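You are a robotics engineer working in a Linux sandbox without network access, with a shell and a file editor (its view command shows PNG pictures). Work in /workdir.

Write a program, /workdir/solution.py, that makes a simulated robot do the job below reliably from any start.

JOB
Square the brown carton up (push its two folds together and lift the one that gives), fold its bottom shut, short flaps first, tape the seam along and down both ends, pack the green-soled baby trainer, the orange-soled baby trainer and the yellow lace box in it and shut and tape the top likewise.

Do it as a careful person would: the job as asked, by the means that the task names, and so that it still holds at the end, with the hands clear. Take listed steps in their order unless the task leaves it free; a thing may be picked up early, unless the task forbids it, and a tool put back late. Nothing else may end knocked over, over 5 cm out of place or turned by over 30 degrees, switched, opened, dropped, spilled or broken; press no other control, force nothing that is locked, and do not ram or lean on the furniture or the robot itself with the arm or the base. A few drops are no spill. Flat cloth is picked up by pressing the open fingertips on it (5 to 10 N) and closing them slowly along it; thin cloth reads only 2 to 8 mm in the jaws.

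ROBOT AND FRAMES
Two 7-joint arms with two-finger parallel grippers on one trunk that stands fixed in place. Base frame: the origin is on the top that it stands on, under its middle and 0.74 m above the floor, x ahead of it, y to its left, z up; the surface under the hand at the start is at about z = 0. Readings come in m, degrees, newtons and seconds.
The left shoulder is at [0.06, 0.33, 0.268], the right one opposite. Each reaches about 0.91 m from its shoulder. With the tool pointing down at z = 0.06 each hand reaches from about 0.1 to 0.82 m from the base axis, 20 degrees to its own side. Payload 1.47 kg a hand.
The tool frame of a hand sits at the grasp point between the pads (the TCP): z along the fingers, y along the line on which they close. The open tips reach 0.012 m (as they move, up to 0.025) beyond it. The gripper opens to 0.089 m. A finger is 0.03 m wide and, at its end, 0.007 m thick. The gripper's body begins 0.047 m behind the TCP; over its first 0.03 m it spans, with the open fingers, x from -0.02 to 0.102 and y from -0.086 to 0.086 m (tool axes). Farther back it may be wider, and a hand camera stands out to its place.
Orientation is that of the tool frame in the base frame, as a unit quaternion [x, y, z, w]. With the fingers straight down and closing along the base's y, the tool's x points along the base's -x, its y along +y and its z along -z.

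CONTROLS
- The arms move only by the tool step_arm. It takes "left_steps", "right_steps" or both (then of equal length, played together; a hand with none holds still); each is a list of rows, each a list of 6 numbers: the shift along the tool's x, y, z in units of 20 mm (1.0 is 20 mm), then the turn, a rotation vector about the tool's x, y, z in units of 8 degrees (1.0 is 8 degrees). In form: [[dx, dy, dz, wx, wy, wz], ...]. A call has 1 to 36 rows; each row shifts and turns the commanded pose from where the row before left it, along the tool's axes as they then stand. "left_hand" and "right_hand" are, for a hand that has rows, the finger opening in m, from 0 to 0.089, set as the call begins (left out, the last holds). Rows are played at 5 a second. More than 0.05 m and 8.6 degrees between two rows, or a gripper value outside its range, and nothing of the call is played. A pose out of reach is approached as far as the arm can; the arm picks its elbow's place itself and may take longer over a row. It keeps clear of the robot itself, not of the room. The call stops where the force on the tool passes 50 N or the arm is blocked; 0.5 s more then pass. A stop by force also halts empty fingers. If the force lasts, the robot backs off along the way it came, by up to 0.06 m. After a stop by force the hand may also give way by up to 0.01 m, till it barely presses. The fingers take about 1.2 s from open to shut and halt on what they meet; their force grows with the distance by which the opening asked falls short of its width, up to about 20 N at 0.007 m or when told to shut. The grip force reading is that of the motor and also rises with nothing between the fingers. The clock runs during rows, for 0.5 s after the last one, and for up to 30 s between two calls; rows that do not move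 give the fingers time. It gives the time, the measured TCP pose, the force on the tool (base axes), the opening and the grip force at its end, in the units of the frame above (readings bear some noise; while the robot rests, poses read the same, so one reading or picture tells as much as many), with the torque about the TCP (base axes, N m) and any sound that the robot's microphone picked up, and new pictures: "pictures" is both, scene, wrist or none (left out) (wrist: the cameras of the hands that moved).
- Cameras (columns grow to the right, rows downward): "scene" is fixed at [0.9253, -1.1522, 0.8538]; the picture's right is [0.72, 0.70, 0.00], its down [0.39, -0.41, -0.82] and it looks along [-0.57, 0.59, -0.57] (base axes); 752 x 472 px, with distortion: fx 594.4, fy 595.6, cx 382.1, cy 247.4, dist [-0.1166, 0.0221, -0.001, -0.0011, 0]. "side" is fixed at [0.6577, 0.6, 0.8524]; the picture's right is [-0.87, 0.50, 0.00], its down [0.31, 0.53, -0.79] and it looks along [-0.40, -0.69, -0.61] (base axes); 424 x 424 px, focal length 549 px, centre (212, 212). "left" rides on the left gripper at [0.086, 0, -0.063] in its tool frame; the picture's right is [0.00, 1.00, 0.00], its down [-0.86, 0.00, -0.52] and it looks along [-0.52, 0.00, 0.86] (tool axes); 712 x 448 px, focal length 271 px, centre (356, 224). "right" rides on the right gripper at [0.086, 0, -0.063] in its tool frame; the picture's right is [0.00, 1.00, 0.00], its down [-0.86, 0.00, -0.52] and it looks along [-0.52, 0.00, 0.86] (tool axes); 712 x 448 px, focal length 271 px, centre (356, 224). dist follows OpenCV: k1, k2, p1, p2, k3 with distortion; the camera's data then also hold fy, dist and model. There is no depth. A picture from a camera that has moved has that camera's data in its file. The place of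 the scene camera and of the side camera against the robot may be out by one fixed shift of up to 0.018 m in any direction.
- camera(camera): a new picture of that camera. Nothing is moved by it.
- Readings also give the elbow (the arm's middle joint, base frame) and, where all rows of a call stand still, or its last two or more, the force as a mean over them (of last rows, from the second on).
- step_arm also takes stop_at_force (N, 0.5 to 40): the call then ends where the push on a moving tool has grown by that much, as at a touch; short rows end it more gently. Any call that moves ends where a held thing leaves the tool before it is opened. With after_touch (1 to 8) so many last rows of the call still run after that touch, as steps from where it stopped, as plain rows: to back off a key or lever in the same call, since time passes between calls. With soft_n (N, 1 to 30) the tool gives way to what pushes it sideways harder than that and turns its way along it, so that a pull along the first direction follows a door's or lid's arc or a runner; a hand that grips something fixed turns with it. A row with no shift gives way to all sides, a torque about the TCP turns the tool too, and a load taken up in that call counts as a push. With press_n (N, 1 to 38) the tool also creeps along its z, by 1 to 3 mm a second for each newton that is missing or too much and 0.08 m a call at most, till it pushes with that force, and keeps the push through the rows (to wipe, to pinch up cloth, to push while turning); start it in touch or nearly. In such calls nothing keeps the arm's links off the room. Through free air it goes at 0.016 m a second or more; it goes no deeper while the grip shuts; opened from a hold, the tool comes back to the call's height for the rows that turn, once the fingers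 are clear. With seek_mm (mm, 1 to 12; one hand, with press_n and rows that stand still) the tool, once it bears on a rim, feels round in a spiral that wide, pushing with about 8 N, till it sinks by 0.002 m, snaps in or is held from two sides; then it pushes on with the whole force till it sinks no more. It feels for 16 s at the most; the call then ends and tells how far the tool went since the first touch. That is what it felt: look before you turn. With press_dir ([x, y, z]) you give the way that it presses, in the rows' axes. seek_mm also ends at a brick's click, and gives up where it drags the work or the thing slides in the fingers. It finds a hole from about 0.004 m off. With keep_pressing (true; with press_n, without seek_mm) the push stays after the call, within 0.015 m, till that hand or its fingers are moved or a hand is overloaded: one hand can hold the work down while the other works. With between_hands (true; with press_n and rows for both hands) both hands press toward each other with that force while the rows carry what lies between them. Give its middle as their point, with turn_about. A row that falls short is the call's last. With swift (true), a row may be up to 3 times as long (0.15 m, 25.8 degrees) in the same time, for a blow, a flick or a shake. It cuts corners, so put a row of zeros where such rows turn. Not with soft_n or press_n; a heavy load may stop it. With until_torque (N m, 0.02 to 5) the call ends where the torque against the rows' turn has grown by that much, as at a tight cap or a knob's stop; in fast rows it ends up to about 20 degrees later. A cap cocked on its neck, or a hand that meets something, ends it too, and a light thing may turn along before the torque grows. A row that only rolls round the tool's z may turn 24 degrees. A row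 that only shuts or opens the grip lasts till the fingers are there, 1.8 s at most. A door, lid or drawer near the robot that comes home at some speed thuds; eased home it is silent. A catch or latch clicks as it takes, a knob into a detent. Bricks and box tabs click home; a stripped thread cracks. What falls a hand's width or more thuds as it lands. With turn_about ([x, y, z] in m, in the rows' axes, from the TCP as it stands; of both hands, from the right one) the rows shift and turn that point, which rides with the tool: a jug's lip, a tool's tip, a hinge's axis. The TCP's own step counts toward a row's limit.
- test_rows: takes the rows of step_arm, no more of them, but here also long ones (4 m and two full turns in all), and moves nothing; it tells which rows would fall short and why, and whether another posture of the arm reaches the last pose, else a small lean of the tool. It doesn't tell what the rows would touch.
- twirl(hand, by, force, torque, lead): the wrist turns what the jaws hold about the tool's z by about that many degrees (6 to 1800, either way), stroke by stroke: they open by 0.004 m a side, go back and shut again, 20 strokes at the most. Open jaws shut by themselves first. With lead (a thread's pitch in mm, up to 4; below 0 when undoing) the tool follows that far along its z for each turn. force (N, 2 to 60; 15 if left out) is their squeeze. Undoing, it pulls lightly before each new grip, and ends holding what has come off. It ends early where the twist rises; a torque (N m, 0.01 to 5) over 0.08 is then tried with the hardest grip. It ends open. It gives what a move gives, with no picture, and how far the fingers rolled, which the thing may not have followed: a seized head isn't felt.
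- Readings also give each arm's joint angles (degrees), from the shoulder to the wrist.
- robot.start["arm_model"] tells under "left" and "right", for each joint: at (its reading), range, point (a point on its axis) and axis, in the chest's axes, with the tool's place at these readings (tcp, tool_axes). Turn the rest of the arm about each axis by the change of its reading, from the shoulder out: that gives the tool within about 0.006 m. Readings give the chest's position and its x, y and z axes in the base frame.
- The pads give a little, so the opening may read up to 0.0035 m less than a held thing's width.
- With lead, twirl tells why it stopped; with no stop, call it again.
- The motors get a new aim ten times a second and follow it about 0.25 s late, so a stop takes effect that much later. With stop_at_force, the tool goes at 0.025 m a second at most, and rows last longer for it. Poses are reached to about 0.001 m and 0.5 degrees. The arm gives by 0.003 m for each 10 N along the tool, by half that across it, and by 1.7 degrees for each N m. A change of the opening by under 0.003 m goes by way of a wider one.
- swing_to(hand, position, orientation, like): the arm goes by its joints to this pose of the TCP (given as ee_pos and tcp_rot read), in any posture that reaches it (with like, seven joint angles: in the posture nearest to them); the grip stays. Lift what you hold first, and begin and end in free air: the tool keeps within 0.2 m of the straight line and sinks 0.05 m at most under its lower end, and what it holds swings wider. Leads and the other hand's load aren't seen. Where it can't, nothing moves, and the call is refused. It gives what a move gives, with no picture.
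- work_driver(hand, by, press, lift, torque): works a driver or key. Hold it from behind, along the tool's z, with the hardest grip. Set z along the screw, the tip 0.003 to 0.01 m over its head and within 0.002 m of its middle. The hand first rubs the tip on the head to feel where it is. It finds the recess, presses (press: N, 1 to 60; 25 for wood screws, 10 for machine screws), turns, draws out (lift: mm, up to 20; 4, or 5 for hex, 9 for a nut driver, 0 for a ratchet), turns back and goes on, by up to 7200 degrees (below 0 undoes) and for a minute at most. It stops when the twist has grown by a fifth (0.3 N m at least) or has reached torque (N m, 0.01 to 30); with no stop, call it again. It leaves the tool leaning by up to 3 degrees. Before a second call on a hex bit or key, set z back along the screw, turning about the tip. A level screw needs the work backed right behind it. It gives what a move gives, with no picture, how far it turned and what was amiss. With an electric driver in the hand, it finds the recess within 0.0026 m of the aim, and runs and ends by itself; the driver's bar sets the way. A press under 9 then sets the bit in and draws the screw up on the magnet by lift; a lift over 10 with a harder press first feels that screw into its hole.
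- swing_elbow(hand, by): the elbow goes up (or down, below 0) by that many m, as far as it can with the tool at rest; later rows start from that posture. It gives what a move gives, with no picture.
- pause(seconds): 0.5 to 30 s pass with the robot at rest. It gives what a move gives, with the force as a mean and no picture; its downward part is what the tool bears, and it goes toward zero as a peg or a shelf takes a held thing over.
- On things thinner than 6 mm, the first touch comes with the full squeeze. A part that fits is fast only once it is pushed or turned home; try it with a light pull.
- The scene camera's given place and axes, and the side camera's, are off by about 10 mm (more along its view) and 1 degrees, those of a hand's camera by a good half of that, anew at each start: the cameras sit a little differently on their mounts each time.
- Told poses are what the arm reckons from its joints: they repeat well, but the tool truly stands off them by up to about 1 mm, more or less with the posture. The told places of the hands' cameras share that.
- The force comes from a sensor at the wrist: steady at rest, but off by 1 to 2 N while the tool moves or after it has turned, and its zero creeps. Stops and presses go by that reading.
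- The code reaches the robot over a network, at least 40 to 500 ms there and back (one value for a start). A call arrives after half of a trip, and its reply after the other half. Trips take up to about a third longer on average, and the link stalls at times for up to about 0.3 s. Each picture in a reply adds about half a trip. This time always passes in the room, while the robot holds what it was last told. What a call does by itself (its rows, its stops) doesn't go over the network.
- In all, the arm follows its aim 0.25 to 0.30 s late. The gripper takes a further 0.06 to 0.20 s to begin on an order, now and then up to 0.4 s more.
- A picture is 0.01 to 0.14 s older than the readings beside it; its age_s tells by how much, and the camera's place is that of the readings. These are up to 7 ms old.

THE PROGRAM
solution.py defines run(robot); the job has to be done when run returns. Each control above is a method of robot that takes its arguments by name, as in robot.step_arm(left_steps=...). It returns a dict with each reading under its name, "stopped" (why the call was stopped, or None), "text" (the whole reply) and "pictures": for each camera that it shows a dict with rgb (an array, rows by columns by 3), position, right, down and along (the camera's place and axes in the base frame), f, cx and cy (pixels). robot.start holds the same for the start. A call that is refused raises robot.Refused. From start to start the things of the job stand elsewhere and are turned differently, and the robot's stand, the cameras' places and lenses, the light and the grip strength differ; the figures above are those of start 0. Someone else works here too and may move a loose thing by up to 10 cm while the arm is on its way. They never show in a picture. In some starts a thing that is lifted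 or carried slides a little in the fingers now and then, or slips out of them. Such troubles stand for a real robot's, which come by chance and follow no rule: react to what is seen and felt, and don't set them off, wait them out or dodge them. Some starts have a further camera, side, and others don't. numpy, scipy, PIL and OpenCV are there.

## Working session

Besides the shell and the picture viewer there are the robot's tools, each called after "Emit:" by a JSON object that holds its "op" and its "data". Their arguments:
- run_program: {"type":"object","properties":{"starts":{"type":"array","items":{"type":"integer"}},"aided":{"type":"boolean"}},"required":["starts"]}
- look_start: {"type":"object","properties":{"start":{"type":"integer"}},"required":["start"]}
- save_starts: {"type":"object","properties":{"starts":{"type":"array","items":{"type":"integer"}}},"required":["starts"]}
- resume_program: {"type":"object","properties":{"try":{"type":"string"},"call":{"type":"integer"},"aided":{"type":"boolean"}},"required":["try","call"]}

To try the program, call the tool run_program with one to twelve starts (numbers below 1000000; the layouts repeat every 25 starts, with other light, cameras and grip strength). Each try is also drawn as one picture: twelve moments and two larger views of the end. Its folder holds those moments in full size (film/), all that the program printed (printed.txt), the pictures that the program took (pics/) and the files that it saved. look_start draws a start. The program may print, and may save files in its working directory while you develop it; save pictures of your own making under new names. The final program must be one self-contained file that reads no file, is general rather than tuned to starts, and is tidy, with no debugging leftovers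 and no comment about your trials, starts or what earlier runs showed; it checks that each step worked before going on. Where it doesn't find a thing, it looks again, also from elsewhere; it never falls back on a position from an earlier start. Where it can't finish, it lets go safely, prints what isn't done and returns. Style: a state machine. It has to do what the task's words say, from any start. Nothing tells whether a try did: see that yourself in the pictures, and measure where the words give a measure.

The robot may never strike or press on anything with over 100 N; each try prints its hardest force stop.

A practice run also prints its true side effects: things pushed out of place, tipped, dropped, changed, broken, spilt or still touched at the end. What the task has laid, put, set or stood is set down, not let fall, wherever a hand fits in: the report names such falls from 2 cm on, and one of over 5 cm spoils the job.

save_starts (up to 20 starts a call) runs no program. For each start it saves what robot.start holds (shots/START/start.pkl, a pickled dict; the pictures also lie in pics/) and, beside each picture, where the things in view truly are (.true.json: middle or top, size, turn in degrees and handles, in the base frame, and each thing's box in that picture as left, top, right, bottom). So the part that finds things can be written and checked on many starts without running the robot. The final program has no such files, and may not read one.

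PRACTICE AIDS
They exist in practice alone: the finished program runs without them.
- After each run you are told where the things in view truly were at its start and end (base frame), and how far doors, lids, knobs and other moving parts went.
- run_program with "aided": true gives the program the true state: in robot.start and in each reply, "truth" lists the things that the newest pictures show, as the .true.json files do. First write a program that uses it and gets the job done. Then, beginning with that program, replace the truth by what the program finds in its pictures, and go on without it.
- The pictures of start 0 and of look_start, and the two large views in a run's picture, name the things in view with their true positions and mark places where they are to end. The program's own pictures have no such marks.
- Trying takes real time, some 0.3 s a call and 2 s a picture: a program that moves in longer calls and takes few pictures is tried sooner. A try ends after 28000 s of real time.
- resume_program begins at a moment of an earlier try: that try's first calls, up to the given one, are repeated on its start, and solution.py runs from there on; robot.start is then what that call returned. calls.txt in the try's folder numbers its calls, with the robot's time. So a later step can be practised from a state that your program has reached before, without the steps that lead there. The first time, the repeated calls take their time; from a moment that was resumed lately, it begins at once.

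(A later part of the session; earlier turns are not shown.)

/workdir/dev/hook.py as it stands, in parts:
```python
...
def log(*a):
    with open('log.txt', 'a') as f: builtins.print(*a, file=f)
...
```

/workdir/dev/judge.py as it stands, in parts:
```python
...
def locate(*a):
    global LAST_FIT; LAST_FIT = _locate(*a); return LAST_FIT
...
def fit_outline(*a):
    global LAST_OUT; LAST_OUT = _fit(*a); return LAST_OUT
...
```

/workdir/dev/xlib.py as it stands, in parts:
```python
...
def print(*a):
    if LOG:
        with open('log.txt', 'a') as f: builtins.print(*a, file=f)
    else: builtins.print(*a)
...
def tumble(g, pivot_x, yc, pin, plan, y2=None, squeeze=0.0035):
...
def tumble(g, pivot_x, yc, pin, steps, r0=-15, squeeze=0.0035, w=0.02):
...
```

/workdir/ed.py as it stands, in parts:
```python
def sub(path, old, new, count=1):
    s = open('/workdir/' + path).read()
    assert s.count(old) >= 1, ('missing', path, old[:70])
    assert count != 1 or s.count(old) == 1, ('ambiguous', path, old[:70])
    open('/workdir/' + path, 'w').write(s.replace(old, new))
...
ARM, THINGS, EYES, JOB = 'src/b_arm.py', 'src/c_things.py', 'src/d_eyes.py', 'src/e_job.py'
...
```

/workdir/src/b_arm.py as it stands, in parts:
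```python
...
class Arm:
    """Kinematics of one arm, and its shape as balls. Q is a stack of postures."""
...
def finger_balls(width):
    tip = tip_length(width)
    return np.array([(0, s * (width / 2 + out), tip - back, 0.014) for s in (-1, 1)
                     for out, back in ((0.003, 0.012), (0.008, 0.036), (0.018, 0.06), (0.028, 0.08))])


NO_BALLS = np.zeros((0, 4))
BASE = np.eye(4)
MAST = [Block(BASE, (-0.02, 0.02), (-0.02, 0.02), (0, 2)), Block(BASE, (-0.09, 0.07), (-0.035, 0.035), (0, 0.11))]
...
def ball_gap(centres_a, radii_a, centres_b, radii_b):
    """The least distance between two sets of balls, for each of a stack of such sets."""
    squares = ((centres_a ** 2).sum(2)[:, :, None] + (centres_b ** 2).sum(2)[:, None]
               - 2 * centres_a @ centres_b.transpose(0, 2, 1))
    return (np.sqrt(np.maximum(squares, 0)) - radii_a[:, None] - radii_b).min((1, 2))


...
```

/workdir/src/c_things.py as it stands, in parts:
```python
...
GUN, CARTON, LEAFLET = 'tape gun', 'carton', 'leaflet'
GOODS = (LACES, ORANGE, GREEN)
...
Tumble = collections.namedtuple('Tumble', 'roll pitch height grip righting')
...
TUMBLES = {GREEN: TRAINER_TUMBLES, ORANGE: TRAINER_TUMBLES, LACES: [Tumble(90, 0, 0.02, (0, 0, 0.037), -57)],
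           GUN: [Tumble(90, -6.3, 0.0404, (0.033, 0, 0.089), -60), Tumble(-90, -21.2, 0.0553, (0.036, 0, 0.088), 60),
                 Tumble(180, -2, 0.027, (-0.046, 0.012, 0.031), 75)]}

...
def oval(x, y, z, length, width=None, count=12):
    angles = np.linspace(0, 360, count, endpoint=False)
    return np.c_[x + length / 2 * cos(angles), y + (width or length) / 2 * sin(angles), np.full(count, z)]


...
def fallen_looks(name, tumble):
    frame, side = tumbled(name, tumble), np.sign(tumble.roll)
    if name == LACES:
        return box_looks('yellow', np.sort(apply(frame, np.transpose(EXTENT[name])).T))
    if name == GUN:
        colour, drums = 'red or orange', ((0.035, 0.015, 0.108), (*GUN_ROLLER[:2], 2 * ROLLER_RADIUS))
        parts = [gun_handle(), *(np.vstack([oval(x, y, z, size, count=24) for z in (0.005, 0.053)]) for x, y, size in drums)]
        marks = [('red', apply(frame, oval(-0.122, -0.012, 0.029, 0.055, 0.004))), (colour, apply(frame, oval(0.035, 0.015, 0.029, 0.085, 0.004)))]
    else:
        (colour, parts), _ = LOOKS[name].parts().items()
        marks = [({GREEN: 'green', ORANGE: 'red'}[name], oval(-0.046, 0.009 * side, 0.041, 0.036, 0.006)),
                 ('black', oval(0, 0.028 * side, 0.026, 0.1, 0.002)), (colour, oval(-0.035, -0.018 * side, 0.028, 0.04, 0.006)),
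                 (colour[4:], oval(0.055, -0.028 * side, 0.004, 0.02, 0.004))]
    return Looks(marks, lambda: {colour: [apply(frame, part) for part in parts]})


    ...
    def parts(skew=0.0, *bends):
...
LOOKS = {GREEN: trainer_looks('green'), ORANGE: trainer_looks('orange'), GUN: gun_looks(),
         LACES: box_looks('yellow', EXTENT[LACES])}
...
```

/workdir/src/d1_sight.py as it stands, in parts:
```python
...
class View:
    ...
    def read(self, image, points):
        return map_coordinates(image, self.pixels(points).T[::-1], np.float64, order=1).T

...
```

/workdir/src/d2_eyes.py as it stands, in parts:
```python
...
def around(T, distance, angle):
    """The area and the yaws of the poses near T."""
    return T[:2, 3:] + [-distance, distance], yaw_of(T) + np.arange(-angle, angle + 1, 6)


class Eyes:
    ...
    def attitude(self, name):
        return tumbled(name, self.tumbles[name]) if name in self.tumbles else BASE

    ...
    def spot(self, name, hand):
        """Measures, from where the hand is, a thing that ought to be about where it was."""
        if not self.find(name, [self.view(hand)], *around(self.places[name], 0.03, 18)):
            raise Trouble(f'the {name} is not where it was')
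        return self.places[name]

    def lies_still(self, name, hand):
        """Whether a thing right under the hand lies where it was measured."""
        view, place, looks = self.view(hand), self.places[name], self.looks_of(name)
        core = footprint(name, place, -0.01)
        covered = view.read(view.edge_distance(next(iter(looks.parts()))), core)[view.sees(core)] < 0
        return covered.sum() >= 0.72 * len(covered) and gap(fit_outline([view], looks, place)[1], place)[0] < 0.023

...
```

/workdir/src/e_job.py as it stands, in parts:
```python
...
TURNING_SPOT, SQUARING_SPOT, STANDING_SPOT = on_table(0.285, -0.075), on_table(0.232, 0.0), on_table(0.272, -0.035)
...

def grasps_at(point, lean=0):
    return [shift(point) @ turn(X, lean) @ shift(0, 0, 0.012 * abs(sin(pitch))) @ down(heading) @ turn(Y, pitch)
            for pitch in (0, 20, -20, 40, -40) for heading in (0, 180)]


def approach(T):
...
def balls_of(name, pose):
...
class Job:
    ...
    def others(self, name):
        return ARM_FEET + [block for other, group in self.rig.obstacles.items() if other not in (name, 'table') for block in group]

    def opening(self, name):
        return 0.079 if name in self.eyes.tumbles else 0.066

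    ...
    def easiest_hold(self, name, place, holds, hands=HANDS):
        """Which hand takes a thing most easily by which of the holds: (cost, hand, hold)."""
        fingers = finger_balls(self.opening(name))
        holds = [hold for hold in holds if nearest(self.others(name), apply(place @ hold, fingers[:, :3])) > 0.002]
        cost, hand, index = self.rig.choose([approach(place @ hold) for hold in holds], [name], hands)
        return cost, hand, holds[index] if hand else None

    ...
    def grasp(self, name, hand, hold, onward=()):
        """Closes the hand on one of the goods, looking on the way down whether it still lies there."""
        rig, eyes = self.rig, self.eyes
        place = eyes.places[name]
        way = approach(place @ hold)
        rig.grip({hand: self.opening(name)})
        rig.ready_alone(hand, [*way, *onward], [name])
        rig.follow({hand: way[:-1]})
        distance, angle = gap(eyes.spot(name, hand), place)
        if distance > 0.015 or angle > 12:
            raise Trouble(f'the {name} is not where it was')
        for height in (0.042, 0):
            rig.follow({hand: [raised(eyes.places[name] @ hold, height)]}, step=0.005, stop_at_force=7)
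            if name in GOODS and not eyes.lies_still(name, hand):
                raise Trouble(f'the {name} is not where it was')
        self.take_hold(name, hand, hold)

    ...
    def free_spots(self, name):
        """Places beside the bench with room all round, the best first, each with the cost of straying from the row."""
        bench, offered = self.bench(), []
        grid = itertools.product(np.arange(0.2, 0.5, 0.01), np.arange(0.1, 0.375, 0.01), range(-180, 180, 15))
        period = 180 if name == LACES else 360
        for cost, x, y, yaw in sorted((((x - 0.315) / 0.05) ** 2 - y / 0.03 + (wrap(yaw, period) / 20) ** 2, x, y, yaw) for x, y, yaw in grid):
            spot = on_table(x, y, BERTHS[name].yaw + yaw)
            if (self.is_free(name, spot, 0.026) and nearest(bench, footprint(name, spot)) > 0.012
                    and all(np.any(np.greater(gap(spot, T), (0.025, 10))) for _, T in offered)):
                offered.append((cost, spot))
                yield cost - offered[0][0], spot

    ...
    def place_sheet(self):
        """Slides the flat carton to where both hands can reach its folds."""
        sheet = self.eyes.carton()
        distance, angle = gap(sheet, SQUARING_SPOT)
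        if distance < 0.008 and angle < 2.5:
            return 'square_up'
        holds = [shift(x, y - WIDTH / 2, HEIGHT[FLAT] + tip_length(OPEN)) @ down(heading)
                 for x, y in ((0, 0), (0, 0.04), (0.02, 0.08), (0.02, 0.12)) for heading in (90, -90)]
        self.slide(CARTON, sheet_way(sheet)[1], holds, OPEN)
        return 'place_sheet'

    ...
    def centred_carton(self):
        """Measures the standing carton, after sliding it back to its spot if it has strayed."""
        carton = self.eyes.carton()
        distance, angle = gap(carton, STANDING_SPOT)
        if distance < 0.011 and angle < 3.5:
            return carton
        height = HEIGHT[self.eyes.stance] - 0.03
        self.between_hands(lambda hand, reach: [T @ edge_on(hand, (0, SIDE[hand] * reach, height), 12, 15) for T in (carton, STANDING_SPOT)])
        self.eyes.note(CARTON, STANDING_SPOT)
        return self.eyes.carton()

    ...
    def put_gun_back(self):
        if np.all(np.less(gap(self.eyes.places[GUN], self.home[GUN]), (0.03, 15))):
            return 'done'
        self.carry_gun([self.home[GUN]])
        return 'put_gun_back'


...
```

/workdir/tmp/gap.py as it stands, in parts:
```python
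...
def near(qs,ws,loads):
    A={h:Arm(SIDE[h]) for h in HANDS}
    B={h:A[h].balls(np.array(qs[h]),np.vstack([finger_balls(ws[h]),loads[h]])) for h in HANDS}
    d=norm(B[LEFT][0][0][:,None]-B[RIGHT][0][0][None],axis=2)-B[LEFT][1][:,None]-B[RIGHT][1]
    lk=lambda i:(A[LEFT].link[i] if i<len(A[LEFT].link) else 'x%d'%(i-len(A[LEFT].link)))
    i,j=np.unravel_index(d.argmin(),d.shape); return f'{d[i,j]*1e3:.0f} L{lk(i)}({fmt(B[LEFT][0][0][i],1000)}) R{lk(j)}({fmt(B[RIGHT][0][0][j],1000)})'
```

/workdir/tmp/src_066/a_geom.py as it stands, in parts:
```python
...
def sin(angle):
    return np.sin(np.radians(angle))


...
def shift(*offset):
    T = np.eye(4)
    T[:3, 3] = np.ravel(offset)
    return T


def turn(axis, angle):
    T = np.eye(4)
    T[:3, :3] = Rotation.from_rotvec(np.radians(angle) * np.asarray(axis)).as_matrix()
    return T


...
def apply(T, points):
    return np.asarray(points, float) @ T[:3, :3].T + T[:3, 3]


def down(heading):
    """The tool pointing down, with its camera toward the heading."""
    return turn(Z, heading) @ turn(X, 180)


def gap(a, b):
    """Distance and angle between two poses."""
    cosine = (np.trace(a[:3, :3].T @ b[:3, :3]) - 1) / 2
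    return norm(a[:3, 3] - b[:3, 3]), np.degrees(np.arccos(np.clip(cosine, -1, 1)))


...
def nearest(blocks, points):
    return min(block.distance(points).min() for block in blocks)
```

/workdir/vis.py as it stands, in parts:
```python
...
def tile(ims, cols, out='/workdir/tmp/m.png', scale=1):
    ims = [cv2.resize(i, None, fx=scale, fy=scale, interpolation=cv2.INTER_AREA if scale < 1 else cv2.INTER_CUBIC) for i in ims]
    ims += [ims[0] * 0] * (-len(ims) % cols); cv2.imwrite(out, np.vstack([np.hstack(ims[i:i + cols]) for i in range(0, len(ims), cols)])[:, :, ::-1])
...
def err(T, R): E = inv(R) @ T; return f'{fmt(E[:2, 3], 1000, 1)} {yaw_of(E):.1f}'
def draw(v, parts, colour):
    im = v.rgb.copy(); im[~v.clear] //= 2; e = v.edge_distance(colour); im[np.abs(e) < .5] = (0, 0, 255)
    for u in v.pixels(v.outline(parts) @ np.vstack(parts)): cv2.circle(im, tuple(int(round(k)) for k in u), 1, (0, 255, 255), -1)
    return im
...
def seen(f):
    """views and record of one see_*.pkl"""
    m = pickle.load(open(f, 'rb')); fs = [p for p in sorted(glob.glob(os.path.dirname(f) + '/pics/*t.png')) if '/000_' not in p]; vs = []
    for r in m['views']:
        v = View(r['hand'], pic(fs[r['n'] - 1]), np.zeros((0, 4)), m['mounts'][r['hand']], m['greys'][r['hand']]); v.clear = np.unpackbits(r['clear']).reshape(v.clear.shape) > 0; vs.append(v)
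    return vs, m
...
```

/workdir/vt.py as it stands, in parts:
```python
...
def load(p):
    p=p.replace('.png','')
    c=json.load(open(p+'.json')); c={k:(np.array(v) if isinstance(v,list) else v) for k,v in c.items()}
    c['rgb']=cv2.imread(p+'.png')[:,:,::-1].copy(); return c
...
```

```bash
cd /workdir && cat src/d1_sight.py vis.py
```

```text
# ---------------------------------------------------------------- pictures

# Ranges of hue, saturation and brightness, once the bare table is made a grey of brightness 1.
COLOURS = {'card': ((14, 46), (0.23, 1), (0.12, 9)), 'yellow': ((41, 64), (0.36, 1), (0.35, 9)),
           'red': ((-18, 14), (0.36, 1), (0.25, 9)), 'orange': ((10, 38), (0.48, 1), (0.25, 9)),
           'green': ((70, 165), (0.22, 1), (0.25, 9)), 'black': ((-180, 180), (0, 0.4), (0, 0.5)),
           'pale': ((-180, 180), (0, 0.25), (0.6, 9)), 'grey': ((-180, 180), (0, 0.2), (0.48, 1.32)),
           'buff': ((20, 46), (0.2, 0.5), (0.4, 1.6))}
PLAIN_GREY = np.full(3, 160.0)
SPHERE = np.array([p / norm(p) for p in corners([(-1, 0, 1)] * 3) if p.any()])


class View:
    """One picture from a hand's camera, sorted into colours."""

    def __init__(self, hand, picture, balls, mount, grey):
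        self.hand, self.rgb, self.focal = hand, picture['rgb'], picture['f']
        self.centre = np.array([picture['cx'], picture['cy']]) - 0.5
        self.told = shift(picture['position'])
        self.told[:3, :3] = np.column_stack([picture[axis] for axis in ('right', 'down', 'along')])
        self.adjust(mount, grey)
        hidden = np.zeros(self.rgb.shape[:2], np.uint8)
        for points in balls[:, None, :3] + (balls[:, 3, None, None] + 0.006) * SPHERE:
            if apply(self.back, points)[:, 2].min() > 0.01:
                cv2.fillConvexPoly(hidden, cv2.convexHull(self.pixels(points).astype(np.int32)), 1)
        self.clear, self.screens = hidden == 0, []

    def adjust(self, mount, grey):
        """Takes on how the camera truly sits on its mount, and the colour in which it shows the table."""
        self.pose = self.told @ mount
        self.back = inv(self.pose)
        self.hsv = cv2.cvtColor(cv2.GaussianBlur((self.rgb / grey).astype(np.float32), (0, 0), 0.7), cv2.COLOR_RGB2HSV)
        self.hsv[..., 0] = wrap(self.hsv[..., 0])

    def pixels(self, points):
        seen = apply(self.back, points)
        return self.centre + self.focal * seen[..., :2] / np.maximum(seen[..., 2:], 1e-3)

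    def rays(self, pixels):
        rays = np.c_[(pixels - self.centre) / self.focal, np.ones(len(pixels))]
        return rays / norm(rays, axis=1, keepdims=True)

    def read(self, image, points):
        return map_coordinates(image, self.pixels(points).T[::-1], np.float64, order=1).T

    def sees(self, points):
        return np.all([self.read(self.clear, points) > 0.99, *(~block.hides(self.pose[:3, 3], points) for block in self.screens)], axis=0)

    def mask(self, colour):
        if colour.startswith('not '):
            return ~self.mask(colour[4:])
        return np.any([cv2.inRange(self.hsv, *np.array(COLOURS[shade], float).T) for shade in colour.split(' or ')], axis=0)

    def edge_distance(self, colour):
        """For each pixel how far it lies outside the patches of a colour; below 0 inside.

        What a patch encloses belongs to it, unless it is pale as the table is.
        """
        patches = cv2.morphologyEx((self.mask(colour) & self.clear).astype(np.uint8), cv2.MORPH_CLOSE, np.ones((3, 3)))
        outlines = cv2.findContours(patches, cv2.RETR_LIST if colour == 'pale' else cv2.RETR_EXTERNAL, cv2.CHAIN_APPROX_SIMPLE)[0]
        filled = cv2.drawContours(0 * patches, [c for c in outlines if cv2.contourArea(c) > 40], -1, 1, -1)
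        outside, inside = (cv2.distanceTransform(m, cv2.DIST_L2, cv2.DIST_MASK_PRECISE) for m in (1 - filled, filled | ~self.clear))
        return cv2.GaussianBlur(np.clip(outside - inside + filled - 0.5, -50, 50), (0, 0), 1)

    def outline(self, parts):
        """Points along the visible outline of some convex parts, as weights on the parts' corners."""
        points = np.vstack(parts)
        pixels, unit = self.pixels(points).astype(np.float32), np.eye(len(points))
        indices = np.split(np.arange(len(points)), np.cumsum([len(part) for part in parts])[:-1])
        rings = [k[cv2.convexHull(pixels[k], returnPoints=False).ravel()] for k in indices]
        weights = []
        for ring in rings:
            for i, j in zip(ring, np.roll(ring, 1)):
                count = int(np.clip(norm(pixels[i] - pixels[j]) / 5, 1, 40))
                for share in (np.arange(count) + 0.5) / count:
                    weight = share * unit[i] + (1 - share) * unit[j]
                    if all(cv2.pointPolygonTest(pixels[other], weight @ pixels, True) < 0.5 for other in rings if other is not ring):
                        weights.append(weight)
        weights = np.reshape(weights, (-1, len(points)))
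        return weights[self.sees(weights @ points)]


def share_of(views, colour, points):
    """For each point the share of the views seeing it that show the colour there; NaN if none sees it."""
    seen = np.array([view.sees(points) for view in views])
    shown = np.array([view.read(view.mask(colour), points) for view in views])
    return (shown * seen).sum(0) / np.where(seen.any(0), seen.sum(0), np.nan)


def search(views, marks, area, yaws):
    """The few poses on the table at which the marks, pairs of a colour and points, match the views best."""
    cell = 0.005
    margin = int(max(norm(points[:, :2], axis=1).max() for _, points in marks) / cell) + 2
    xs, ys = (np.arange(low - margin * cell, high + margin * cell, cell) for low, high in area)
    size = len(xs) - 2 * margin, len(ys) - 2 * margin
    scores = np.ones((len(yaws), *size))
    for colour, points in marks:
        shares = share_of(views, colour, np.stack(np.meshgrid(xs, ys, points[:, 2].mean(), indexing='ij'), -1)[:, :, 0])
        shares = cv2.GaussianBlur(np.nan_to_num(shares, nan=0.8 if colour.startswith('not') else 0.2), (0, 0), 0.7)
        for k, yaw in enumerate(yaws):
            offsets = np.round(apply(turn(Z, yaw), points)[:, :2] / cell).astype(int) + margin
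            scores[k] *= np.mean([shares[i:i + size[0], j:j + size[1]] for i, j in offsets], 0)
    scores **= 1 / len(marks)
    found, least = [], max(0.45, 0.88 * scores.max())
    while scores.max() > least and len(found) < 4:
        k, i, j = np.unravel_index(scores.argmax(), scores.shape)
        found.append(on_table(xs[i + margin], ys[j + margin], yaws[k]))
        scores[:, max(i - 15, 0):i + 16, max(j - 15, 0):j + 16] = 0
    return found


def fit_outline(views, looks, start):
    """Moves and shapes a thing till the outlines of its parts run round the patches of their colours.

    Returns the share of the outlines that does, the thing's pose and the further values of its shape.
    """
    spreads = np.array([0.02, 0.02, 10, *looks.spreads])
    edges = {(view, colour): view.edge_distance(colour) for view in views for colour in looks.parts()}

    def parts_at(values):
        T = start @ on_table(*(values * spreads)[:3])
        return {colour: [apply(T, part) for part in parts] for colour, parts in looks.parts(*(values * spreads)[3:]).items()}

    def misses(values, outlines):
        parts = parts_at(values)
        return np.concatenate([view.read(edge, outlines[view, colour] @ np.vstack(parts[colour])) for (view, colour), edge in edges.items()])

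    values = np.zeros(len(spreads))
    for tolerance in (6, 3, 1.5, 1):
        outlines = {(view, colour): view.outline(parts_at(values)[colour]) for view, colour in edges}
        values = least_squares(lambda values: np.r_[misses(values, outlines), values], values, loss='cauchy',
                               f_scale=tolerance, xtol=1e-3, max_nfev=25).x
    left, values = misses(values, outlines), values * spreads
    return np.count_nonzero(np.abs(left) < 3) / max(len(left), 20), start @ on_table(*values[:3]), values[3:]


def crossing(view_a, rays_a, view_b, rays_b, mounts):
    """Where pairs of rays from two views meet, by how many pixels they miss, and the sine of their angle."""
    A, B = view_a.told @ mounts[view_a.hand], view_b.told @ mounts[view_b.hand]
    a, b, base = rays_a @ A[:3, :3].T, rays_b @ B[:3, :3].T, B[:3, 3] - A[:3, 3]
    normal = np.cross(a, b)
    sine = norm(normal, axis=1) + 1e-9
    depth = (np.cross(base, b) * normal).sum(1) / sine ** 2
    return A[:3, 3] + depth[:, None] * a, view_a.focal * (normal @ base) / sine / np.clip(depth, 0.01, 0.6), sine


def match_features(views):
    """For each two views the rays to the features that both show."""
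    found = []
    for view in views:
        keys, descriptors = cv2.SIFT_create(contrastThreshold=0.015).detectAndCompute(view.rgb, view.clear.astype(np.uint8))
        if len(keys) > 2:
            found.append((view, view.rays(np.array([key.pt for key in keys]) - 0.25), descriptors))
    pairs = []
    for (view_a, rays_a, seen_a), (view_b, rays_b, seen_b) in itertools.combinations(found, 2):
        matches = [m for m, n in cv2.BFMatcher().knnMatch(seen_a, seen_b, 2) if m.distance < 0.8 * n.distance]
        a, b = rays_a[[m.queryIdx for m in matches]], rays_b[[m.trainIdx for m in matches]]
        _, miss, sine = crossing(view_a, a, view_b, b, dict.fromkeys(HANDS, BASE))
        good = (np.abs(miss) < 14) & (sine > 0.12)
        pairs.append((view_a, a[good], view_b, b[good]))
    return pairs


def calibrate(pairs):
    """How each camera must be off its told place for the rays to the same features to meet."""
    def mounts(values):
        return {hand: shift(v[:3] * 0.005) @ turn(v[3:], 0.5) for hand, v in zip(HANDS, values.reshape(2, 6))}

    values = np.zeros(12)
    for tolerance in (3, 1, 0.5):
        values = least_squares(lambda v: np.concatenate([crossing(*pair, mounts(v))[1] for pair in pairs] + [0.3 * v]),
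                               values, loss='cauchy', f_scale=tolerance, xtol=1e-3).x
    return mounts(values)


def table_grey(views):
    pixels = np.vstack([cv2.blur(view.rgb, (5, 5))[view.clear][::7] for view in views]) + 1.0
    grey = PLAIN_GREY
    for tint in (1.4, 1.12, 1.08):
        ratios = pixels / grey
        grey = np.median(pixels[(ratios.max(1) < tint * ratios.min(1)) & (ratios.min(1) > 0.55)], axis=0)
    return grey


def find_leaflet(pairs, mounts):
    """The leaflet's pose, from the features that lie in a plane leaning as its face does; None if too few do."""
    points = np.vstack([p[(np.abs(miss) < 1) & (sine > 0.2)] for p, miss, sine in (crossing(*pair, mounts) for pair in pairs)])
    points = points[Block(BASE, (-0.5, 0.65), (-0.9, 0.45), (0.02, 0.28)).distance(points) < 0]
    face, heading = points[:0], 0
    for yaw in range(0, 360, 2):
        depths = points @ (turn(Z, yaw) @ turn(Y, LEAFLET_LEAN))[:3, 0]
        for near in np.abs(depths - depths[::5, None]) < 0.005:
            if near.sum() > len(face):
                face, heading = points[near], yaw
    if len(face) < 25:
        return None
    x, y, z = apply(turn(Z, -heading), face).T
    slope, offset = np.polyfit(y, x - z * sin(LEAFLET_LEAN) / cos(LEAFLET_LEAN), 1)
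    middles = np.arange(y.min(), y.max(), 0.002)
    covered = (np.abs(y - middles[:, None]) < LEAFLET_WIDTH / 2).sum(1)
    middle = middles[covered >= covered.max() - 1].mean()
    return turn(Z, heading) @ on_table(offset + slope * middle, middle, -np.degrees(slope))


def locate(views, looks, area, yaws, guesses=()):
    """Where a thing is: (how well it fits, pose, further values of its shape)."""
    fits = [fit_outline(views, looks, start) for start in [*search(views, looks.marks, area, yaws), *guesses]]
    return max(fits, key=lambda fit: fit[0], default=(0, None, None))


def locate_fallen(views, name, area, yaws):
    """Where a thing lies fallen over: (how well it fits, pose, tumble). Its outline alone does not tell the sides apart."""
    def likelihood(option):
        fit, place, tumble = option
        shares = [np.nan_to_num(share_of(views, colour, apply(place, points))).mean() for colour, points in LOOKS[name, tumble].marks]
        return fit * np.prod(shares)

    starts = [start for tumble in TUMBLES[name] for start in search(views, LOOKS[name, tumble].marks, area, yaws)]
    options = [(*fit_outline(views, LOOKS[name, tumble], start)[:2], tumble) for tumble in TUMBLES[name] for start in starts]
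    return max(options, key=likelihood, default=(0, None, None))


def facing_sheet(views, sheet):
    """The flat carton's outline is the same either way round, but the slots between its upper flaps are not."""
    def slot_brightness(T):
        lines = [apply(T, corners(((-0.11, -0.09, -0.07, 0.07, 0.09, 0.11), [LENGTH / 2 - WIDTH + off], [0.01])))
                 for off in np.arange(-0.008, 0.009, 0.001)]
        return min(np.concatenate([view.read(view.hsv[..., 2], line)[view.sees(line)] for view in views] + [[1]]).mean() for line in lines)

    return min(sheet, sheet @ on_table(0, -WIDTH, 180), key=slot_brightness)
# offline vision helpers: from vis import *
import glob, json, pickle, sys, time, os, builtins
for f in sorted(glob.glob('/workdir/src/*.py')): exec(compile(open(f).read(), f, 'exec'))
np.set_printoptions(precision=3, suppress=True, linewidth=200)
TRUE_NAME = {GREEN: 'green-soled baby trainer', ORANGE: 'orange-soled baby trainer', LACES: 'yellow lace box', GUN: 'red tape gun', CARTON: 'brown carton', LEAFLET: 'leaflet'}
def pic(p):
    c = {k: (np.array(v) if isinstance(v, list) else v) for k, v in json.load(open(p[:-4] + '.json')).items()}
    c['rgb'] = cv2.imread(p)[:, :, ::-1].copy(); return c
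def truths(s):
    o = {}
    for f in glob.glob(f'/workdir/shots/{s % 25}/pics/*.true.json'):
        for t in json.load(open(f))['things']: o[t['name']] = t
    return o
def tplace(tr, name):
    t = tr[TRUE_NAME.get(name, name)]; T = on_table(*t['centre'][:2], t['yaw'])
    return T @ turn(Z, 90) if name in (GREEN, ORANGE, CARTON) else T @ turn(Z, 90) @ shift(-0.0965, 0, 0) if name == LEAFLET else T
def pproj(c, P):
    d = np.asarray(P) - c['position']; z = np.maximum(d @ c['along'], 1e-3); return np.stack([c['cx'] + c['f'] * (d @ c['right']) / z, c['cy'] + c['f'] * (d @ c['down']) / z], -1) - .5
def fmt(v, k=1, n=0): return ','.join(f'{x * k:.{n}f}' for x in v)
def tile(ims, cols, out='/workdir/tmp/m.png', scale=1):
    ims = [cv2.resize(i, None, fx=scale, fy=scale, interpolation=cv2.INTER_AREA if scale < 1 else cv2.INTER_CUBIC) for i in ims]
    ims += [ims[0] * 0] * (-len(ims) % cols); cv2.imwrite(out, np.vstack([np.hstack(ims[i:i + cols]) for i in range(0, len(ims), cols)])[:, :, ::-1])
def ortho(c, T, xr, yr, res):
    x, y = np.meshgrid(np.arange(*xr, res), np.arange(yr[1], yr[0], -res)); uv = pproj(c, apply(T, np.stack([x, y, 0 * x], -1))).astype(np.float32)
    return cv2.remap(c['rgb'], uv[..., 0], uv[..., 1], cv2.INTER_CUBIC)
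HC = shift(0.086, 0, -0.063) @ turn(Y, -31.16) @ turn(Z, 90)
def view(p, mounts=None, grey=None, width=OPEN):
    c = pic(p); h = LEFT if 'left' in p else RIGHT; T = shift(c['position']); T[:3, :3] = np.column_stack([c[a] for a in ('right', 'down', 'along')])
    fb = finger_balls(width); balls = np.vstack([np.c_[apply(T @ inv(HC), fb[:, :3]), fb[:, 3]]] + [np.array(chain(0, r, (x, y, .03), (x, y, z)))[:, 1:] for x, y, z, r in ((.06, .33, .3, .055), (.06, -.33, .3, .055), (0, 0, .7, .018))])
    return View(h, c, balls, mounts[h] if mounts else BASE, np.full(3, 160.) if grey is None else grey[h])
def grey_of(views):
    px = np.vstack([cv2.blur(v.rgb, (5, 5))[v.clear][::7] for v in views]).astype(float) + 1; g = np.full(3, 160.)
    for lim in (1.4, 1.12, 1.08): r = px / g; g = np.median(px[(r.max(1) < lim * r.min(1)) & (r.min(1) > 0.55)], 0)
    return g
def err(T, R): E = inv(R) @ T; return f'{fmt(E[:2, 3], 1000, 1)} {yaw_of(E):.1f}'
def draw(v, parts, colour):
    im = v.rgb.copy(); im[~v.clear] //= 2; e = v.edge_distance(colour); im[np.abs(e) < .5] = (0, 0, 255)
    for u in v.pixels(v.outline(parts) @ np.vstack(parts)): cv2.circle(im, tuple(int(round(k)) for k in u), 1, (0, 255, 255), -1)
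    return im
def survey_of(s):
    vs=[view(f) for f in sorted(glob.glob(f'/workdir/runs/034_start{s}/pics/*t.png'))]; pairs=match_features(vs); M=calibrate(pairs); G={h:grey_of([v for v in vs if v.hand==h]) for h in HANDS}
    for v in vs: v.adjust(M[v.hand],G[v.hand])
    return vs, json.load(open(f'/workdir/runs/034_start{s}/truth.json')), pairs, M, G
def calib(run):
    fs=[f for f in sorted(glob.glob(f'/workdir/runs/{run}/pics/*t.png'))][:10]; vs=[view(f) for f in fs]; pairs=match_features(vs); M=calibrate(pairs); G={h:table_grey([v for v in vs if v.hand==h]) for h in HANDS}
    for v in vs: v.adjust(M[v.hand],G[v.hand])
    return vs,pairs,M,G
def seen(f):
    """views and record of one see_*.pkl"""
    m = pickle.load(open(f, 'rb')); fs = [p for p in sorted(glob.glob(os.path.dirname(f) + '/pics/*t.png')) if '/000_' not in p]; vs = []
    for r in m['views']:
        v = View(r['hand'], pic(fs[r['n'] - 1]), np.zeros((0, 4)), m['mounts'][r['hand']], m['greys'][r['hand']]); v.clear = np.unpackbits(r['clear']).reshape(v.clear.shape) > 0; vs.append(v)
    return vs, m
def crop(im, v, T, w=300, h=220):
    u = v.pixels(T[:3, 3] + .03 * Z); return cv2.getRectSubPix(im, (w, h), (float(u[0]), float(u[1])))
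```

```bash
cd /workdir && python3 - <<'EOF'
from vis import *
ims=[]
for s,pat,k,key in ((3,'tape',-1,1),(9,'tape',-1,1),(10,'tape',0,1),(22,'tape',-1,1),(16,'tape',-1,2),(6,'orang',-1,1),(10,'soran',-1,1),(1,'orang',-3,0)):
    fs=[f for f in sorted(glob.glob(f'runs/069_start{s}/see_*_{pat}.pkl')) if (m:=pickle.load(open(f,'rb')))['state']=='put_upright' and len(m['views'])==1]
    vs,m=seen(fs[k if abs(k)<=len(fs) else 0]); v=vs[0]; n=m['name']; L=LOOKS[n,TUMBLES[n][key]]; P=m['places'][n]
    (c,parts),=L.parts().items(); f,T,_=locate(vs,L,*around(P,.03,18)); f2,T2,_=fit_outline(vs,L,P)
    print(s,len(fs),f'{f:.2f}',T is not None and err(T,P),f'{f2:.2f}',err(T2,P))
    ims.append(draw(v,[apply(P,p) for p in parts],c)[:,106:606])
tile(ims,4,scale=.8)
EOF
```

```text
3 3 0.74 0.8,-0.2 0.3 0.73 0.7,-1.3 -0.4
9 3 0.00 False 0.79 0.2,-0.1 -0.1
10 2 0.44 25.6,-1.0 -0.7 0.75 1.7,0.2 -0.2
22 5 0.00 False 0.65 1.3,-0.2 -0.1
16 4 0.15 15.6,-39.3 -18.0 0.55 3.8,1.2 0.0
6 3 0.43 1.6,2.8 2.5 0.43 1.6,2.8 2.5
10 6 0.39 -5.5,-2.2 -2.5 0.39 -5.5,-2.2 -2.5
1 1 0.52 2.6,-0.3 -0.5 0.52 2.6,-0.3 -0.5
```

View /workdir/tmp/m.png

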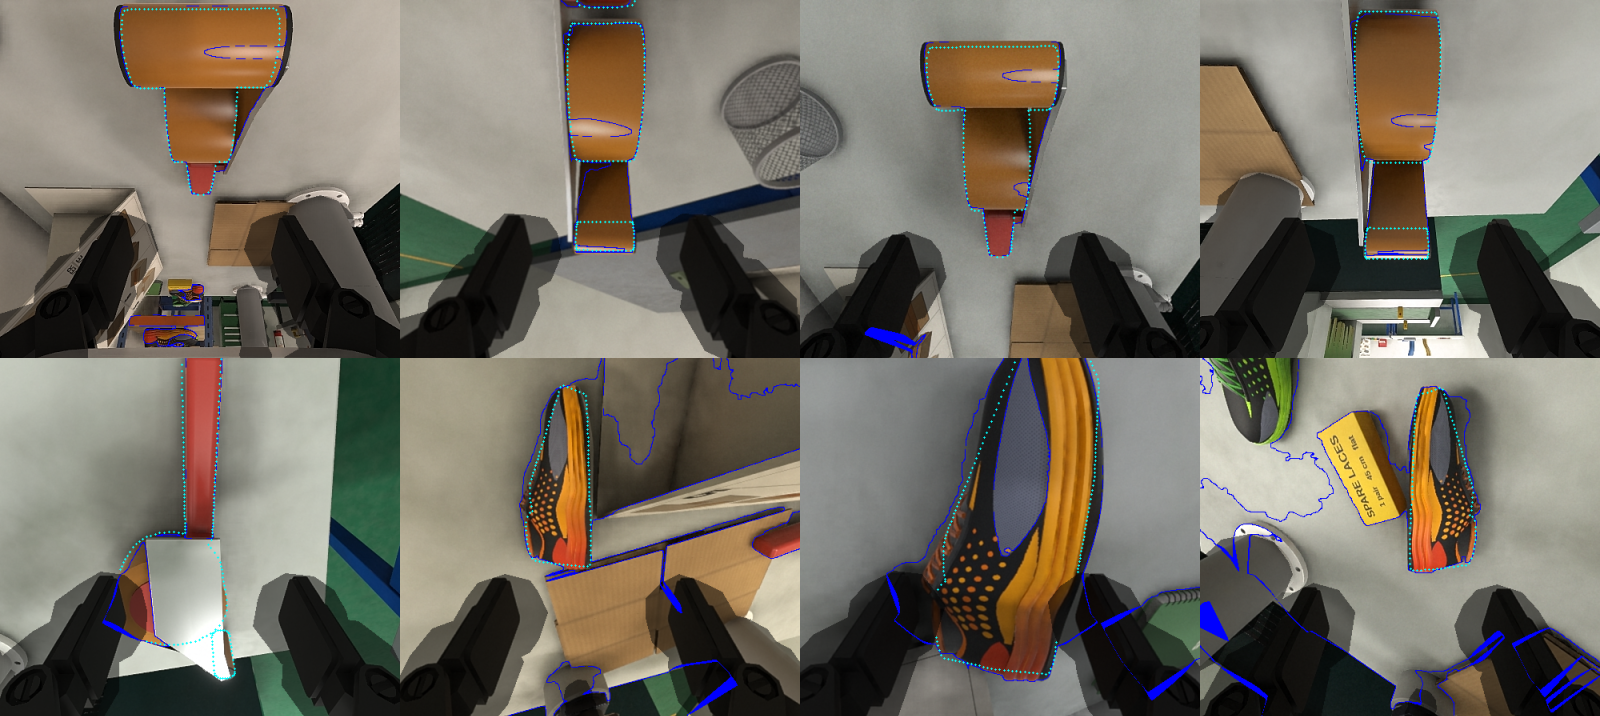

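```bash
cd /workdir && python3 - <<'EOF'
import glob,re
tot=0
for d in sorted(glob.glob('runs/0[4-6]*_start*')):
    try: L=open(d+'/log.txt').read().split('\n')
    except: continue
    st='';tg=0; lost=[]
    for i,l in enumerate(L):
        if l.startswith('=='): st=l.split()[1]; tg+=st=='hold_flaps'
        if ('left the tool' in l and 'thud' in l) or 'not in the hand' in l or ('thud' in l and ' w0 ' in l): lost.append(f'{st}{tg} '+' '.join(l.split()[1:4])[:30])
    tot+=tg
    if lost: print(d[5:],lost[:3])
print('gun takes',tot)
EOF
```

```text
059_start11 ['pack1 sw l 260,174,281']
059_start13 ['put_gun_back2 sw r 350,-642,442']
059_start2 ["pack1 ['pack', 'pick', 'take_hold',"]
065_start23 ['pack1 sw l 403,9,386']
067_start3 ['clear_bench0 sw r 295,263,146']
068_start3 ['put_gun_back0 sw l 460,160,134']
gun takes 81
```

```bash
cd /workdir && grep -E "left the tool" runs/0[4-6]*_start*/log.txt | grep -vE "^runs/06[789]" | sed 's/log.txt//; s/runs.//; s/  */ /g; s/stopped.*left the tool.*//; s/F [-0-9,]* //g' | cut -c1-100 | tail -40
```

```text
065_start22/: 561 st r 247,-31,106 w89 | 
065_start22/: 641 st l 273,-93,127 w89 | 
065_start23/: 305 st l 274,-92,204 w88 | 
065_start23/: 434 sw l 403,9,386 w0 | heard: thud 
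065_start24/: 271 st l 268,-96,206 w88 | 
065_start24/: 531 st r 245,-36,106 w89 | 
065_start24/: 610 st l 273,-93,129 w89 | 
065_start4/: 304 st l 274,-93,201 w89 | 
065_start4/: 590 st l 282,-94,123 w89 | 
065_start6/: 321 st l 274,-93,200 w89 | 
065_start6/: 534 st r 240,-34,93 w89 | 
065_start6/: 602 st l 281,-92,123 w89 | 
065_start8/: 83 sw r 298,194,145 w0 | 
065_start8/: 307 st l 272,-97,202 w89 | 
065_start8/: 502 sw l 392,152,243 w0 | 
066_start21/: 285 st l 274,-91,204 w88 | 
066_start21/: 526 st r 246,-30,108 w89 | 
066_start23/: 293 st l 278,-91,204 w88 | 
066_start23/: 779 st l 277,-95,127 w89 | 
066_start26/: 34 st l 226,295,144 w0 | 
066_start26/: 347 st l 278,-93,204 w89 | 
066_start26/: 383 st r 302,-479,259 w0 | heard: snap 
066_start27/: 305 st l 278,-93,204 w89 | 
066_start27/: 544 st r 245,-34,113 w89 | 
066_start27/: 627 st l 273,-93,128 w89 | 
066_start28/: 278 st l 272,-93,201 w89 | 
066_start28/: 528 st r 239,-33,97 w89 | 
066_start28/: 594 st l 279,-93,129 w89 | 
066_start30/: 326 st l 274,-94,206 w89 | 
066_start30/: 574 st r 242,-35,105 w89 | 
066_start30/: 654 st l 273,-92,128 w89 | 
066_start34/: 332 st l 273,-94,202 w89 | 
066_start34/: 639 st l 277,-96,129 w88 | 
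066_start40/: 419 st l 280,-94,207 w88 | 
066_start40/: 788 st l 281,-95,124 w89 | 
066_start41/: 390 st l 276,-92,201 w89 | 
066_start41/: 431 st r 285,-522,270 w0 | 
066_start8/: 282 st l 273,-98,203 w88 | 
066_start8/: 520 st r 247,-35,92 w89 | 
066_start8/: 603 st l 273,-94,125 w88 | 
```

```bash
cd /workdir && grep -E "left the tool" runs/0[3-6]*_start*/log.txt | grep " w0 " | sed 's/log.txt//; s/runs.//; s/  */ /g; s/stopped.*left the tool.*//; s/F [-0-9,]* //g' | cut -c1-70 | tr '\n' ';'; for s in 26 41; do grep -B6 -m2 " w0 .*left the tool" runs/066_start$s/log.txt | tail -6 | cut -c1-110; done
```

```text
059_start11/: 31 st l 165,-28,62 w0 | ;059_start11/: 391 st l 200,242,132 w0 | ;059_start11/: 428 sw l 260,174,281 w0 | heard: thud ;059_start11/: 549 st l 331,200,120 w0 | ;059_start13/: 596 sw r 350,-642,442 w0 | heard: thud ;059_start8/: 507 st r 148,-597,212 w0 | ;060_start19/: 60 st r 272,71,145 w0 | ;060_start21/: 342 st r 90,-556,139 w0 | ;060_start21/: 378 st r 203,-538,246 w0 | ;060_start21/: 414 st r 348,-580,351 w0 | ;060_start8/: 92 sw r 296,278,145 w0 | ;065_start21/: 509 sw l 304,221,144 w0 | ;065_start23/: 434 sw l 403,9,386 w0 | heard: thud ;065_start8/: 83 sw r 298,194,145 w0 | ;065_start8/: 502 sw l 392,152,243 w0 | ;066_start26/: 34 st l 226,295,144 w0 | ;066_start26/: 383 st r 302,-479,259 w0 | heard: snap ;066_start41/: 431 st r 285,-522,270 w0 | ;067_start3/: 63 sw r 295,263,146 w0 | heard: thud ;068_start3/: 165 sw l 460,160,134 w0 | heard: thud ;  379 st r 299,-386,253 F -1,-6,-4 w22 |  heard: rip
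  380 st r 298,-386,240 F -0,-6,-4 w22 |  heard: rip
  381 st r 298,-386,225 F -1,-6,-4 w22 | 
  382 st r 298,-403,225 F -0,-1,-4 w22 | 
    roll inv last_ 4.7 : -0.1 -0.1 0.2 3.5 4.0* 4.3 4.7* 5.3* 4.7 0.1
  383 st r 302,-479,259 F -1,-1,1 w0 |  heard: snap stopped in row 8 (right hand): the held thing left the too
  425 st r 281,-402,223 F -1,1,-5 w22 | 
    roll inv last_ 4.7 : 0.1 0.1 0.2 1.0 5.3* 4.0* 5.1* 4.4 0.0
  426 st r 282,-488,261 F -1,1,-5 w22 |  heard: snap
  427 st l 278,-62,305 F 0,-0,0 w89 | 
== put_gun_back t=792 call 427
  431 st r 285,-522,270 F -1,1,-2 w0 |  stopped in row 14 (right hand): the held thing left the tool; the comm
```

```bash
cd /workdir && python3 - <<'EOF'
from ed import *
sub(THINGS, "Tumble(180, -2, 0.027, (-0.046, 0.012, 0.031), 75)", "Tumble(180, -2, 0.027, (-0.056, 0.012, 0.031), 85)")
sub(THINGS, """        marks = [('red', apply(frame, oval(-0.122, -0.012, 0.029, 0.055, 0.004))), (colour, apply(frame, oval(0.035, 0.015, 0.029, 0.085, 0.004)))]
""", """        on_roll = oval(0.035, 0.052, 0.012, 0.05, 0.004) if tumble.roll == 180 else oval(0.035, 0.015, 0.029, 0.085, 0.004)
        marks = [('red', apply(frame, oval(-0.122, -0.012, 0.029, 0.055, 0.004))), (colour, apply(frame, on_roll))]
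""")
sub(JOB, """def grasps_at(point, lean=0):
    return [shift(point) @ turn(X, lean) @ shift(0, 0, 0.012 * abs(sin(pitch))) @ down(heading) @ turn(Y, pitch)
            for pitch in (0, 20, -20, 40, -40) for heading in (0, 180)]
""", """def grasps_at(point, lean=0):
    \"\"\"As grasps_of, for any point. The hand leans farther toward the thing's back than toward its front.\"\"\"
    return [shift(point) @ turn(X, lean) @ shift(0, 0, 0.012 * abs(sin(pitch))) @ turn(Y, pitch) @ down(heading)
            for pitch in (0, -20, 20, -40) for heading in (0, 180)]
""")
sub(JOB, """        fingers = finger_balls(self.opening(name))
        holds = [hold for hold in holds if nearest(self.others(name), apply(place @ hold, fingers[:, :3])) > 0.002]
""", """        def fits(hold):
            fingers, thing = finger_balls(self.opening(name)), balls_of(name, inv(hold) @ self.eyes.attitude(name))
            return (nearest(self.others(name), apply(place @ hold, fingers[:, :3])) > 0.002
                    and ball_gap(HAND_BALLS[None, :, :3], HAND_BALLS[:, 3], thing[None, :, :3], thing[:, 3]) > 0.005)

        holds = list(filter(fits, holds))
""")
sub(ARM, "NO_BALLS = np.zeros((0, 4))\n", "NO_BALLS, HAND_BALLS = np.zeros((0, 4)), Arm.SHAPE[Arm.SHAPE[:, 0] == 7, 1:]\n")
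sub(JOB, """        \"\"\"Closes the hand on one of the goods, looking on the way down whether it still lies there.\"\"\"
        rig, eyes = self.rig, self.eyes
        place = eyes.places[name]
""", """        \"\"\"Closes the hand on a thing. Unless it has fallen over, the hand looks on its way down whether it is still there.\"\"\"
        rig, eyes = self.rig, self.eyes
        place, upright = eyes.places[name], name not in eyes.tumbles
""")
sub(JOB, """        distance, angle = gap(eyes.spot(name, hand), place)
        if distance > 0.015 or angle > 12:
            raise""", """        if upright and not near(eyes.spot(name, hand), place, 0.015, 12):
            raise""")
sub(JOB, "            if name in GOODS and not eyes.lies_still(name, hand):", "            if upright and name in GOODS and not eyes.lies_still(name, hand):")
sub(JOB, """        distance, angle = gap(sheet, SQUARING_SPOT)
        if distance < 0.008 and angle < 2.5:
""", """        if near(sheet, SQUARING_SPOT, 0.008, 2.5):
""")
sub(JOB, """        distance, angle = gap(carton, STANDING_SPOT)
        if distance < 0.011 and angle < 3.5:
""", """        if near(carton, STANDING_SPOT, 0.011, 3.5):
""")
sub(JOB, "all(np.any(np.greater(gap(spot, T), (0.025, 10))) for _, T in offered)", "not any(near(spot, T, 0.025, 10) for _, T in offered)")
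sub(JOB, "np.all(np.less(gap(self.eyes.places[GUN], self.home[GUN]), (0.03, 15)))", "near(self.eyes.places[GUN], self.home[GUN], 0.03, 15)")
EOF
sed -n 1,125p src/a_geom.py | grep -v '^$' | head -120; cat tmp/fg.py
```

```text
"""Squares up a flat carton, shuts and tapes its bottom, packs it, and shuts and tapes its top.
Lengths are in metres and angles in degrees; a pose is a 4 x 4 matrix in the base frame.
The job is the state machine in class Job; Eyes finds things, Rig moves the arms.
"""
import collections
import functools
import itertools
import re
import cv2
import numpy as np
from numpy.linalg import inv, norm
from scipy.ndimage import map_coordinates
from scipy.optimize import least_squares
from scipy.spatial.transform import Rotation
LEFT, RIGHT = 'left', 'right'
HANDS = (LEFT, RIGHT)
SIDE = {LEFT: 1, RIGHT: -1}
OTHER = {LEFT: RIGHT, RIGHT: LEFT}
X, Y, Z = np.eye(3)
OPEN = 0.089
class Trouble(Exception):
    """A step did not come out as it should."""
# ---------------------------------------------------------------- geometry
def sin(angle):
    return np.sin(np.radians(angle))
def cos(angle):
    return np.cos(np.radians(angle))
def wrap(angle, period=360):
    return (angle + period / 2) % period - period / 2
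def shift(*offset):
    T = np.eye(4)
    T[:3, 3] = np.ravel(offset)
    return T
def turn(axis, angle):
    T = np.eye(4)
    T[:3, :3] = Rotation.from_rotvec(np.radians(angle) * np.asarray(axis)).as_matrix()
    return T
def on_table(x, y, yaw=0.0):
    return shift(x, y, 0) @ turn(Z, yaw)
def yaw_of(T):
    return np.degrees(np.arctan2(T[1, 0], T[0, 0]))
def raised(T, height):
    return shift(0, 0, height) @ T
def apply(T, points):
    return np.asarray(points, float) @ T[:3, :3].T + T[:3, 3]
def down(heading):
    """The tool pointing down, with its camera toward the heading."""
    return turn(Z, heading) @ turn(X, 180)
def gap(a, b):
    """Distance and angle between two poses."""
    cosine = (np.trace(a[:3, :3].T @ b[:3, :3]) - 1) / 2
    return norm(a[:3, 3] - b[:3, 3]), np.degrees(np.arccos(np.clip(cosine, -1, 1)))
def rotation_vector(T):
    return Rotation.from_matrix(T[:3, :3]).as_rotvec(degrees=True)
def blend(a, b, share):
    T = a @ turn(rotation_vector(inv(a) @ b), share)
    T[:3, 3] += share * (b[:3, 3] - a[:3, 3])
    return T
def fill_in(ways, step, angle):
    """Cuts each hand's list of poses into short steps that the hands take together."""
    paths = {hand: [way[0]] for hand, way in ways.items()}
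    for i in range(1, max(map(len, ways.values()))):
        legs = {hand: (paths[hand][-1], way[min(i, len(way) - 1)]) for hand, way in ways.items()}
        count = max(1, int(np.ceil(max(np.max(np.divide(gap(*leg), (step, angle))) for leg in legs.values()))))
        for hand, leg in legs.items():
            paths[hand] += [blend(*leg, (k + 1) / count) for k in range(count)]
    return paths
class Block:
    """A box in a frame, given by its ranges along that frame's axes."""
    def __init__(self, frame, *ranges):
        self.frame = frame @ shift(np.mean(ranges, axis=1))
        self.back = inv(self.frame)
        self.half = np.ptp(ranges, axis=1) / 2
    def distance(self, points):
        excess = np.abs(apply(self.back, points)) - self.half
        return norm(np.maximum(excess, 0), axis=-1) + np.minimum(excess.max(-1), 0)
    def hides(self, eye, points):
        """Whether the box is in the way from the eye to each point."""
        eye = apply(self.back, eye)
        rays = apply(self.back, points) - eye + 1e-9
        near, far = np.sort([(side * self.half - eye) / rays for side in (-1, 1)], axis=0)
        return np.maximum(near.max(-1), 0) < np.minimum(far.min(-1), 1)
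def nearest(blocks, points):
    return min(block.distance(points).min() for block in blocks)
from vis import *
P=int(os.environ['P'])
fs=['060_start21/see_0436','059_start13/see_0618','066_start26/see_0405','066_start41/see_0453','066_start37/see_0018','066_start8/see_0018']
fs=[f'runs/{f}_tape.pkl' if '0018' not in f else sorted(glob.glob('runs/'+f[:-4]+'*_tape.pkl'))[0] for f in fs]+[sorted(glob.glob(f'runs/{r}/see_*_tape.pkl'))[-1] for r in ('060_start21','059_start13','066_start26')]
for f in fs[P::2]:
    vs,m=seen(f); t=m['truth']['red tape gun']
    for v in vs: v.screens=carton_blocks(m['places'][CARTON],m['stance']) if m['stance']!=FLAT else []
    print(f[5:25],len(vs),t['tilt'],fmt(t['centre'],1000),t['yaw'],end=' :: ')
    for k in (GUN,*[(GUN,u) for u in TUMBLES[GUN]]):
        q,T,_=locate(vs,LOOKS[k],TABLE,ALL_YAWS)
        print('-' if T is None else f"q{q:.2f} e{fmt(T[:2,3]-t['centre'][:2],1000)},{wrap(yaw_of(T)-t['yaw']):.0f} m{fmt([np.nan_to_num(share_of(vs,c,apply(T,p))).mean() for c,p in LOOKS[k].marks],10)}",end=' | ')
    print()
```

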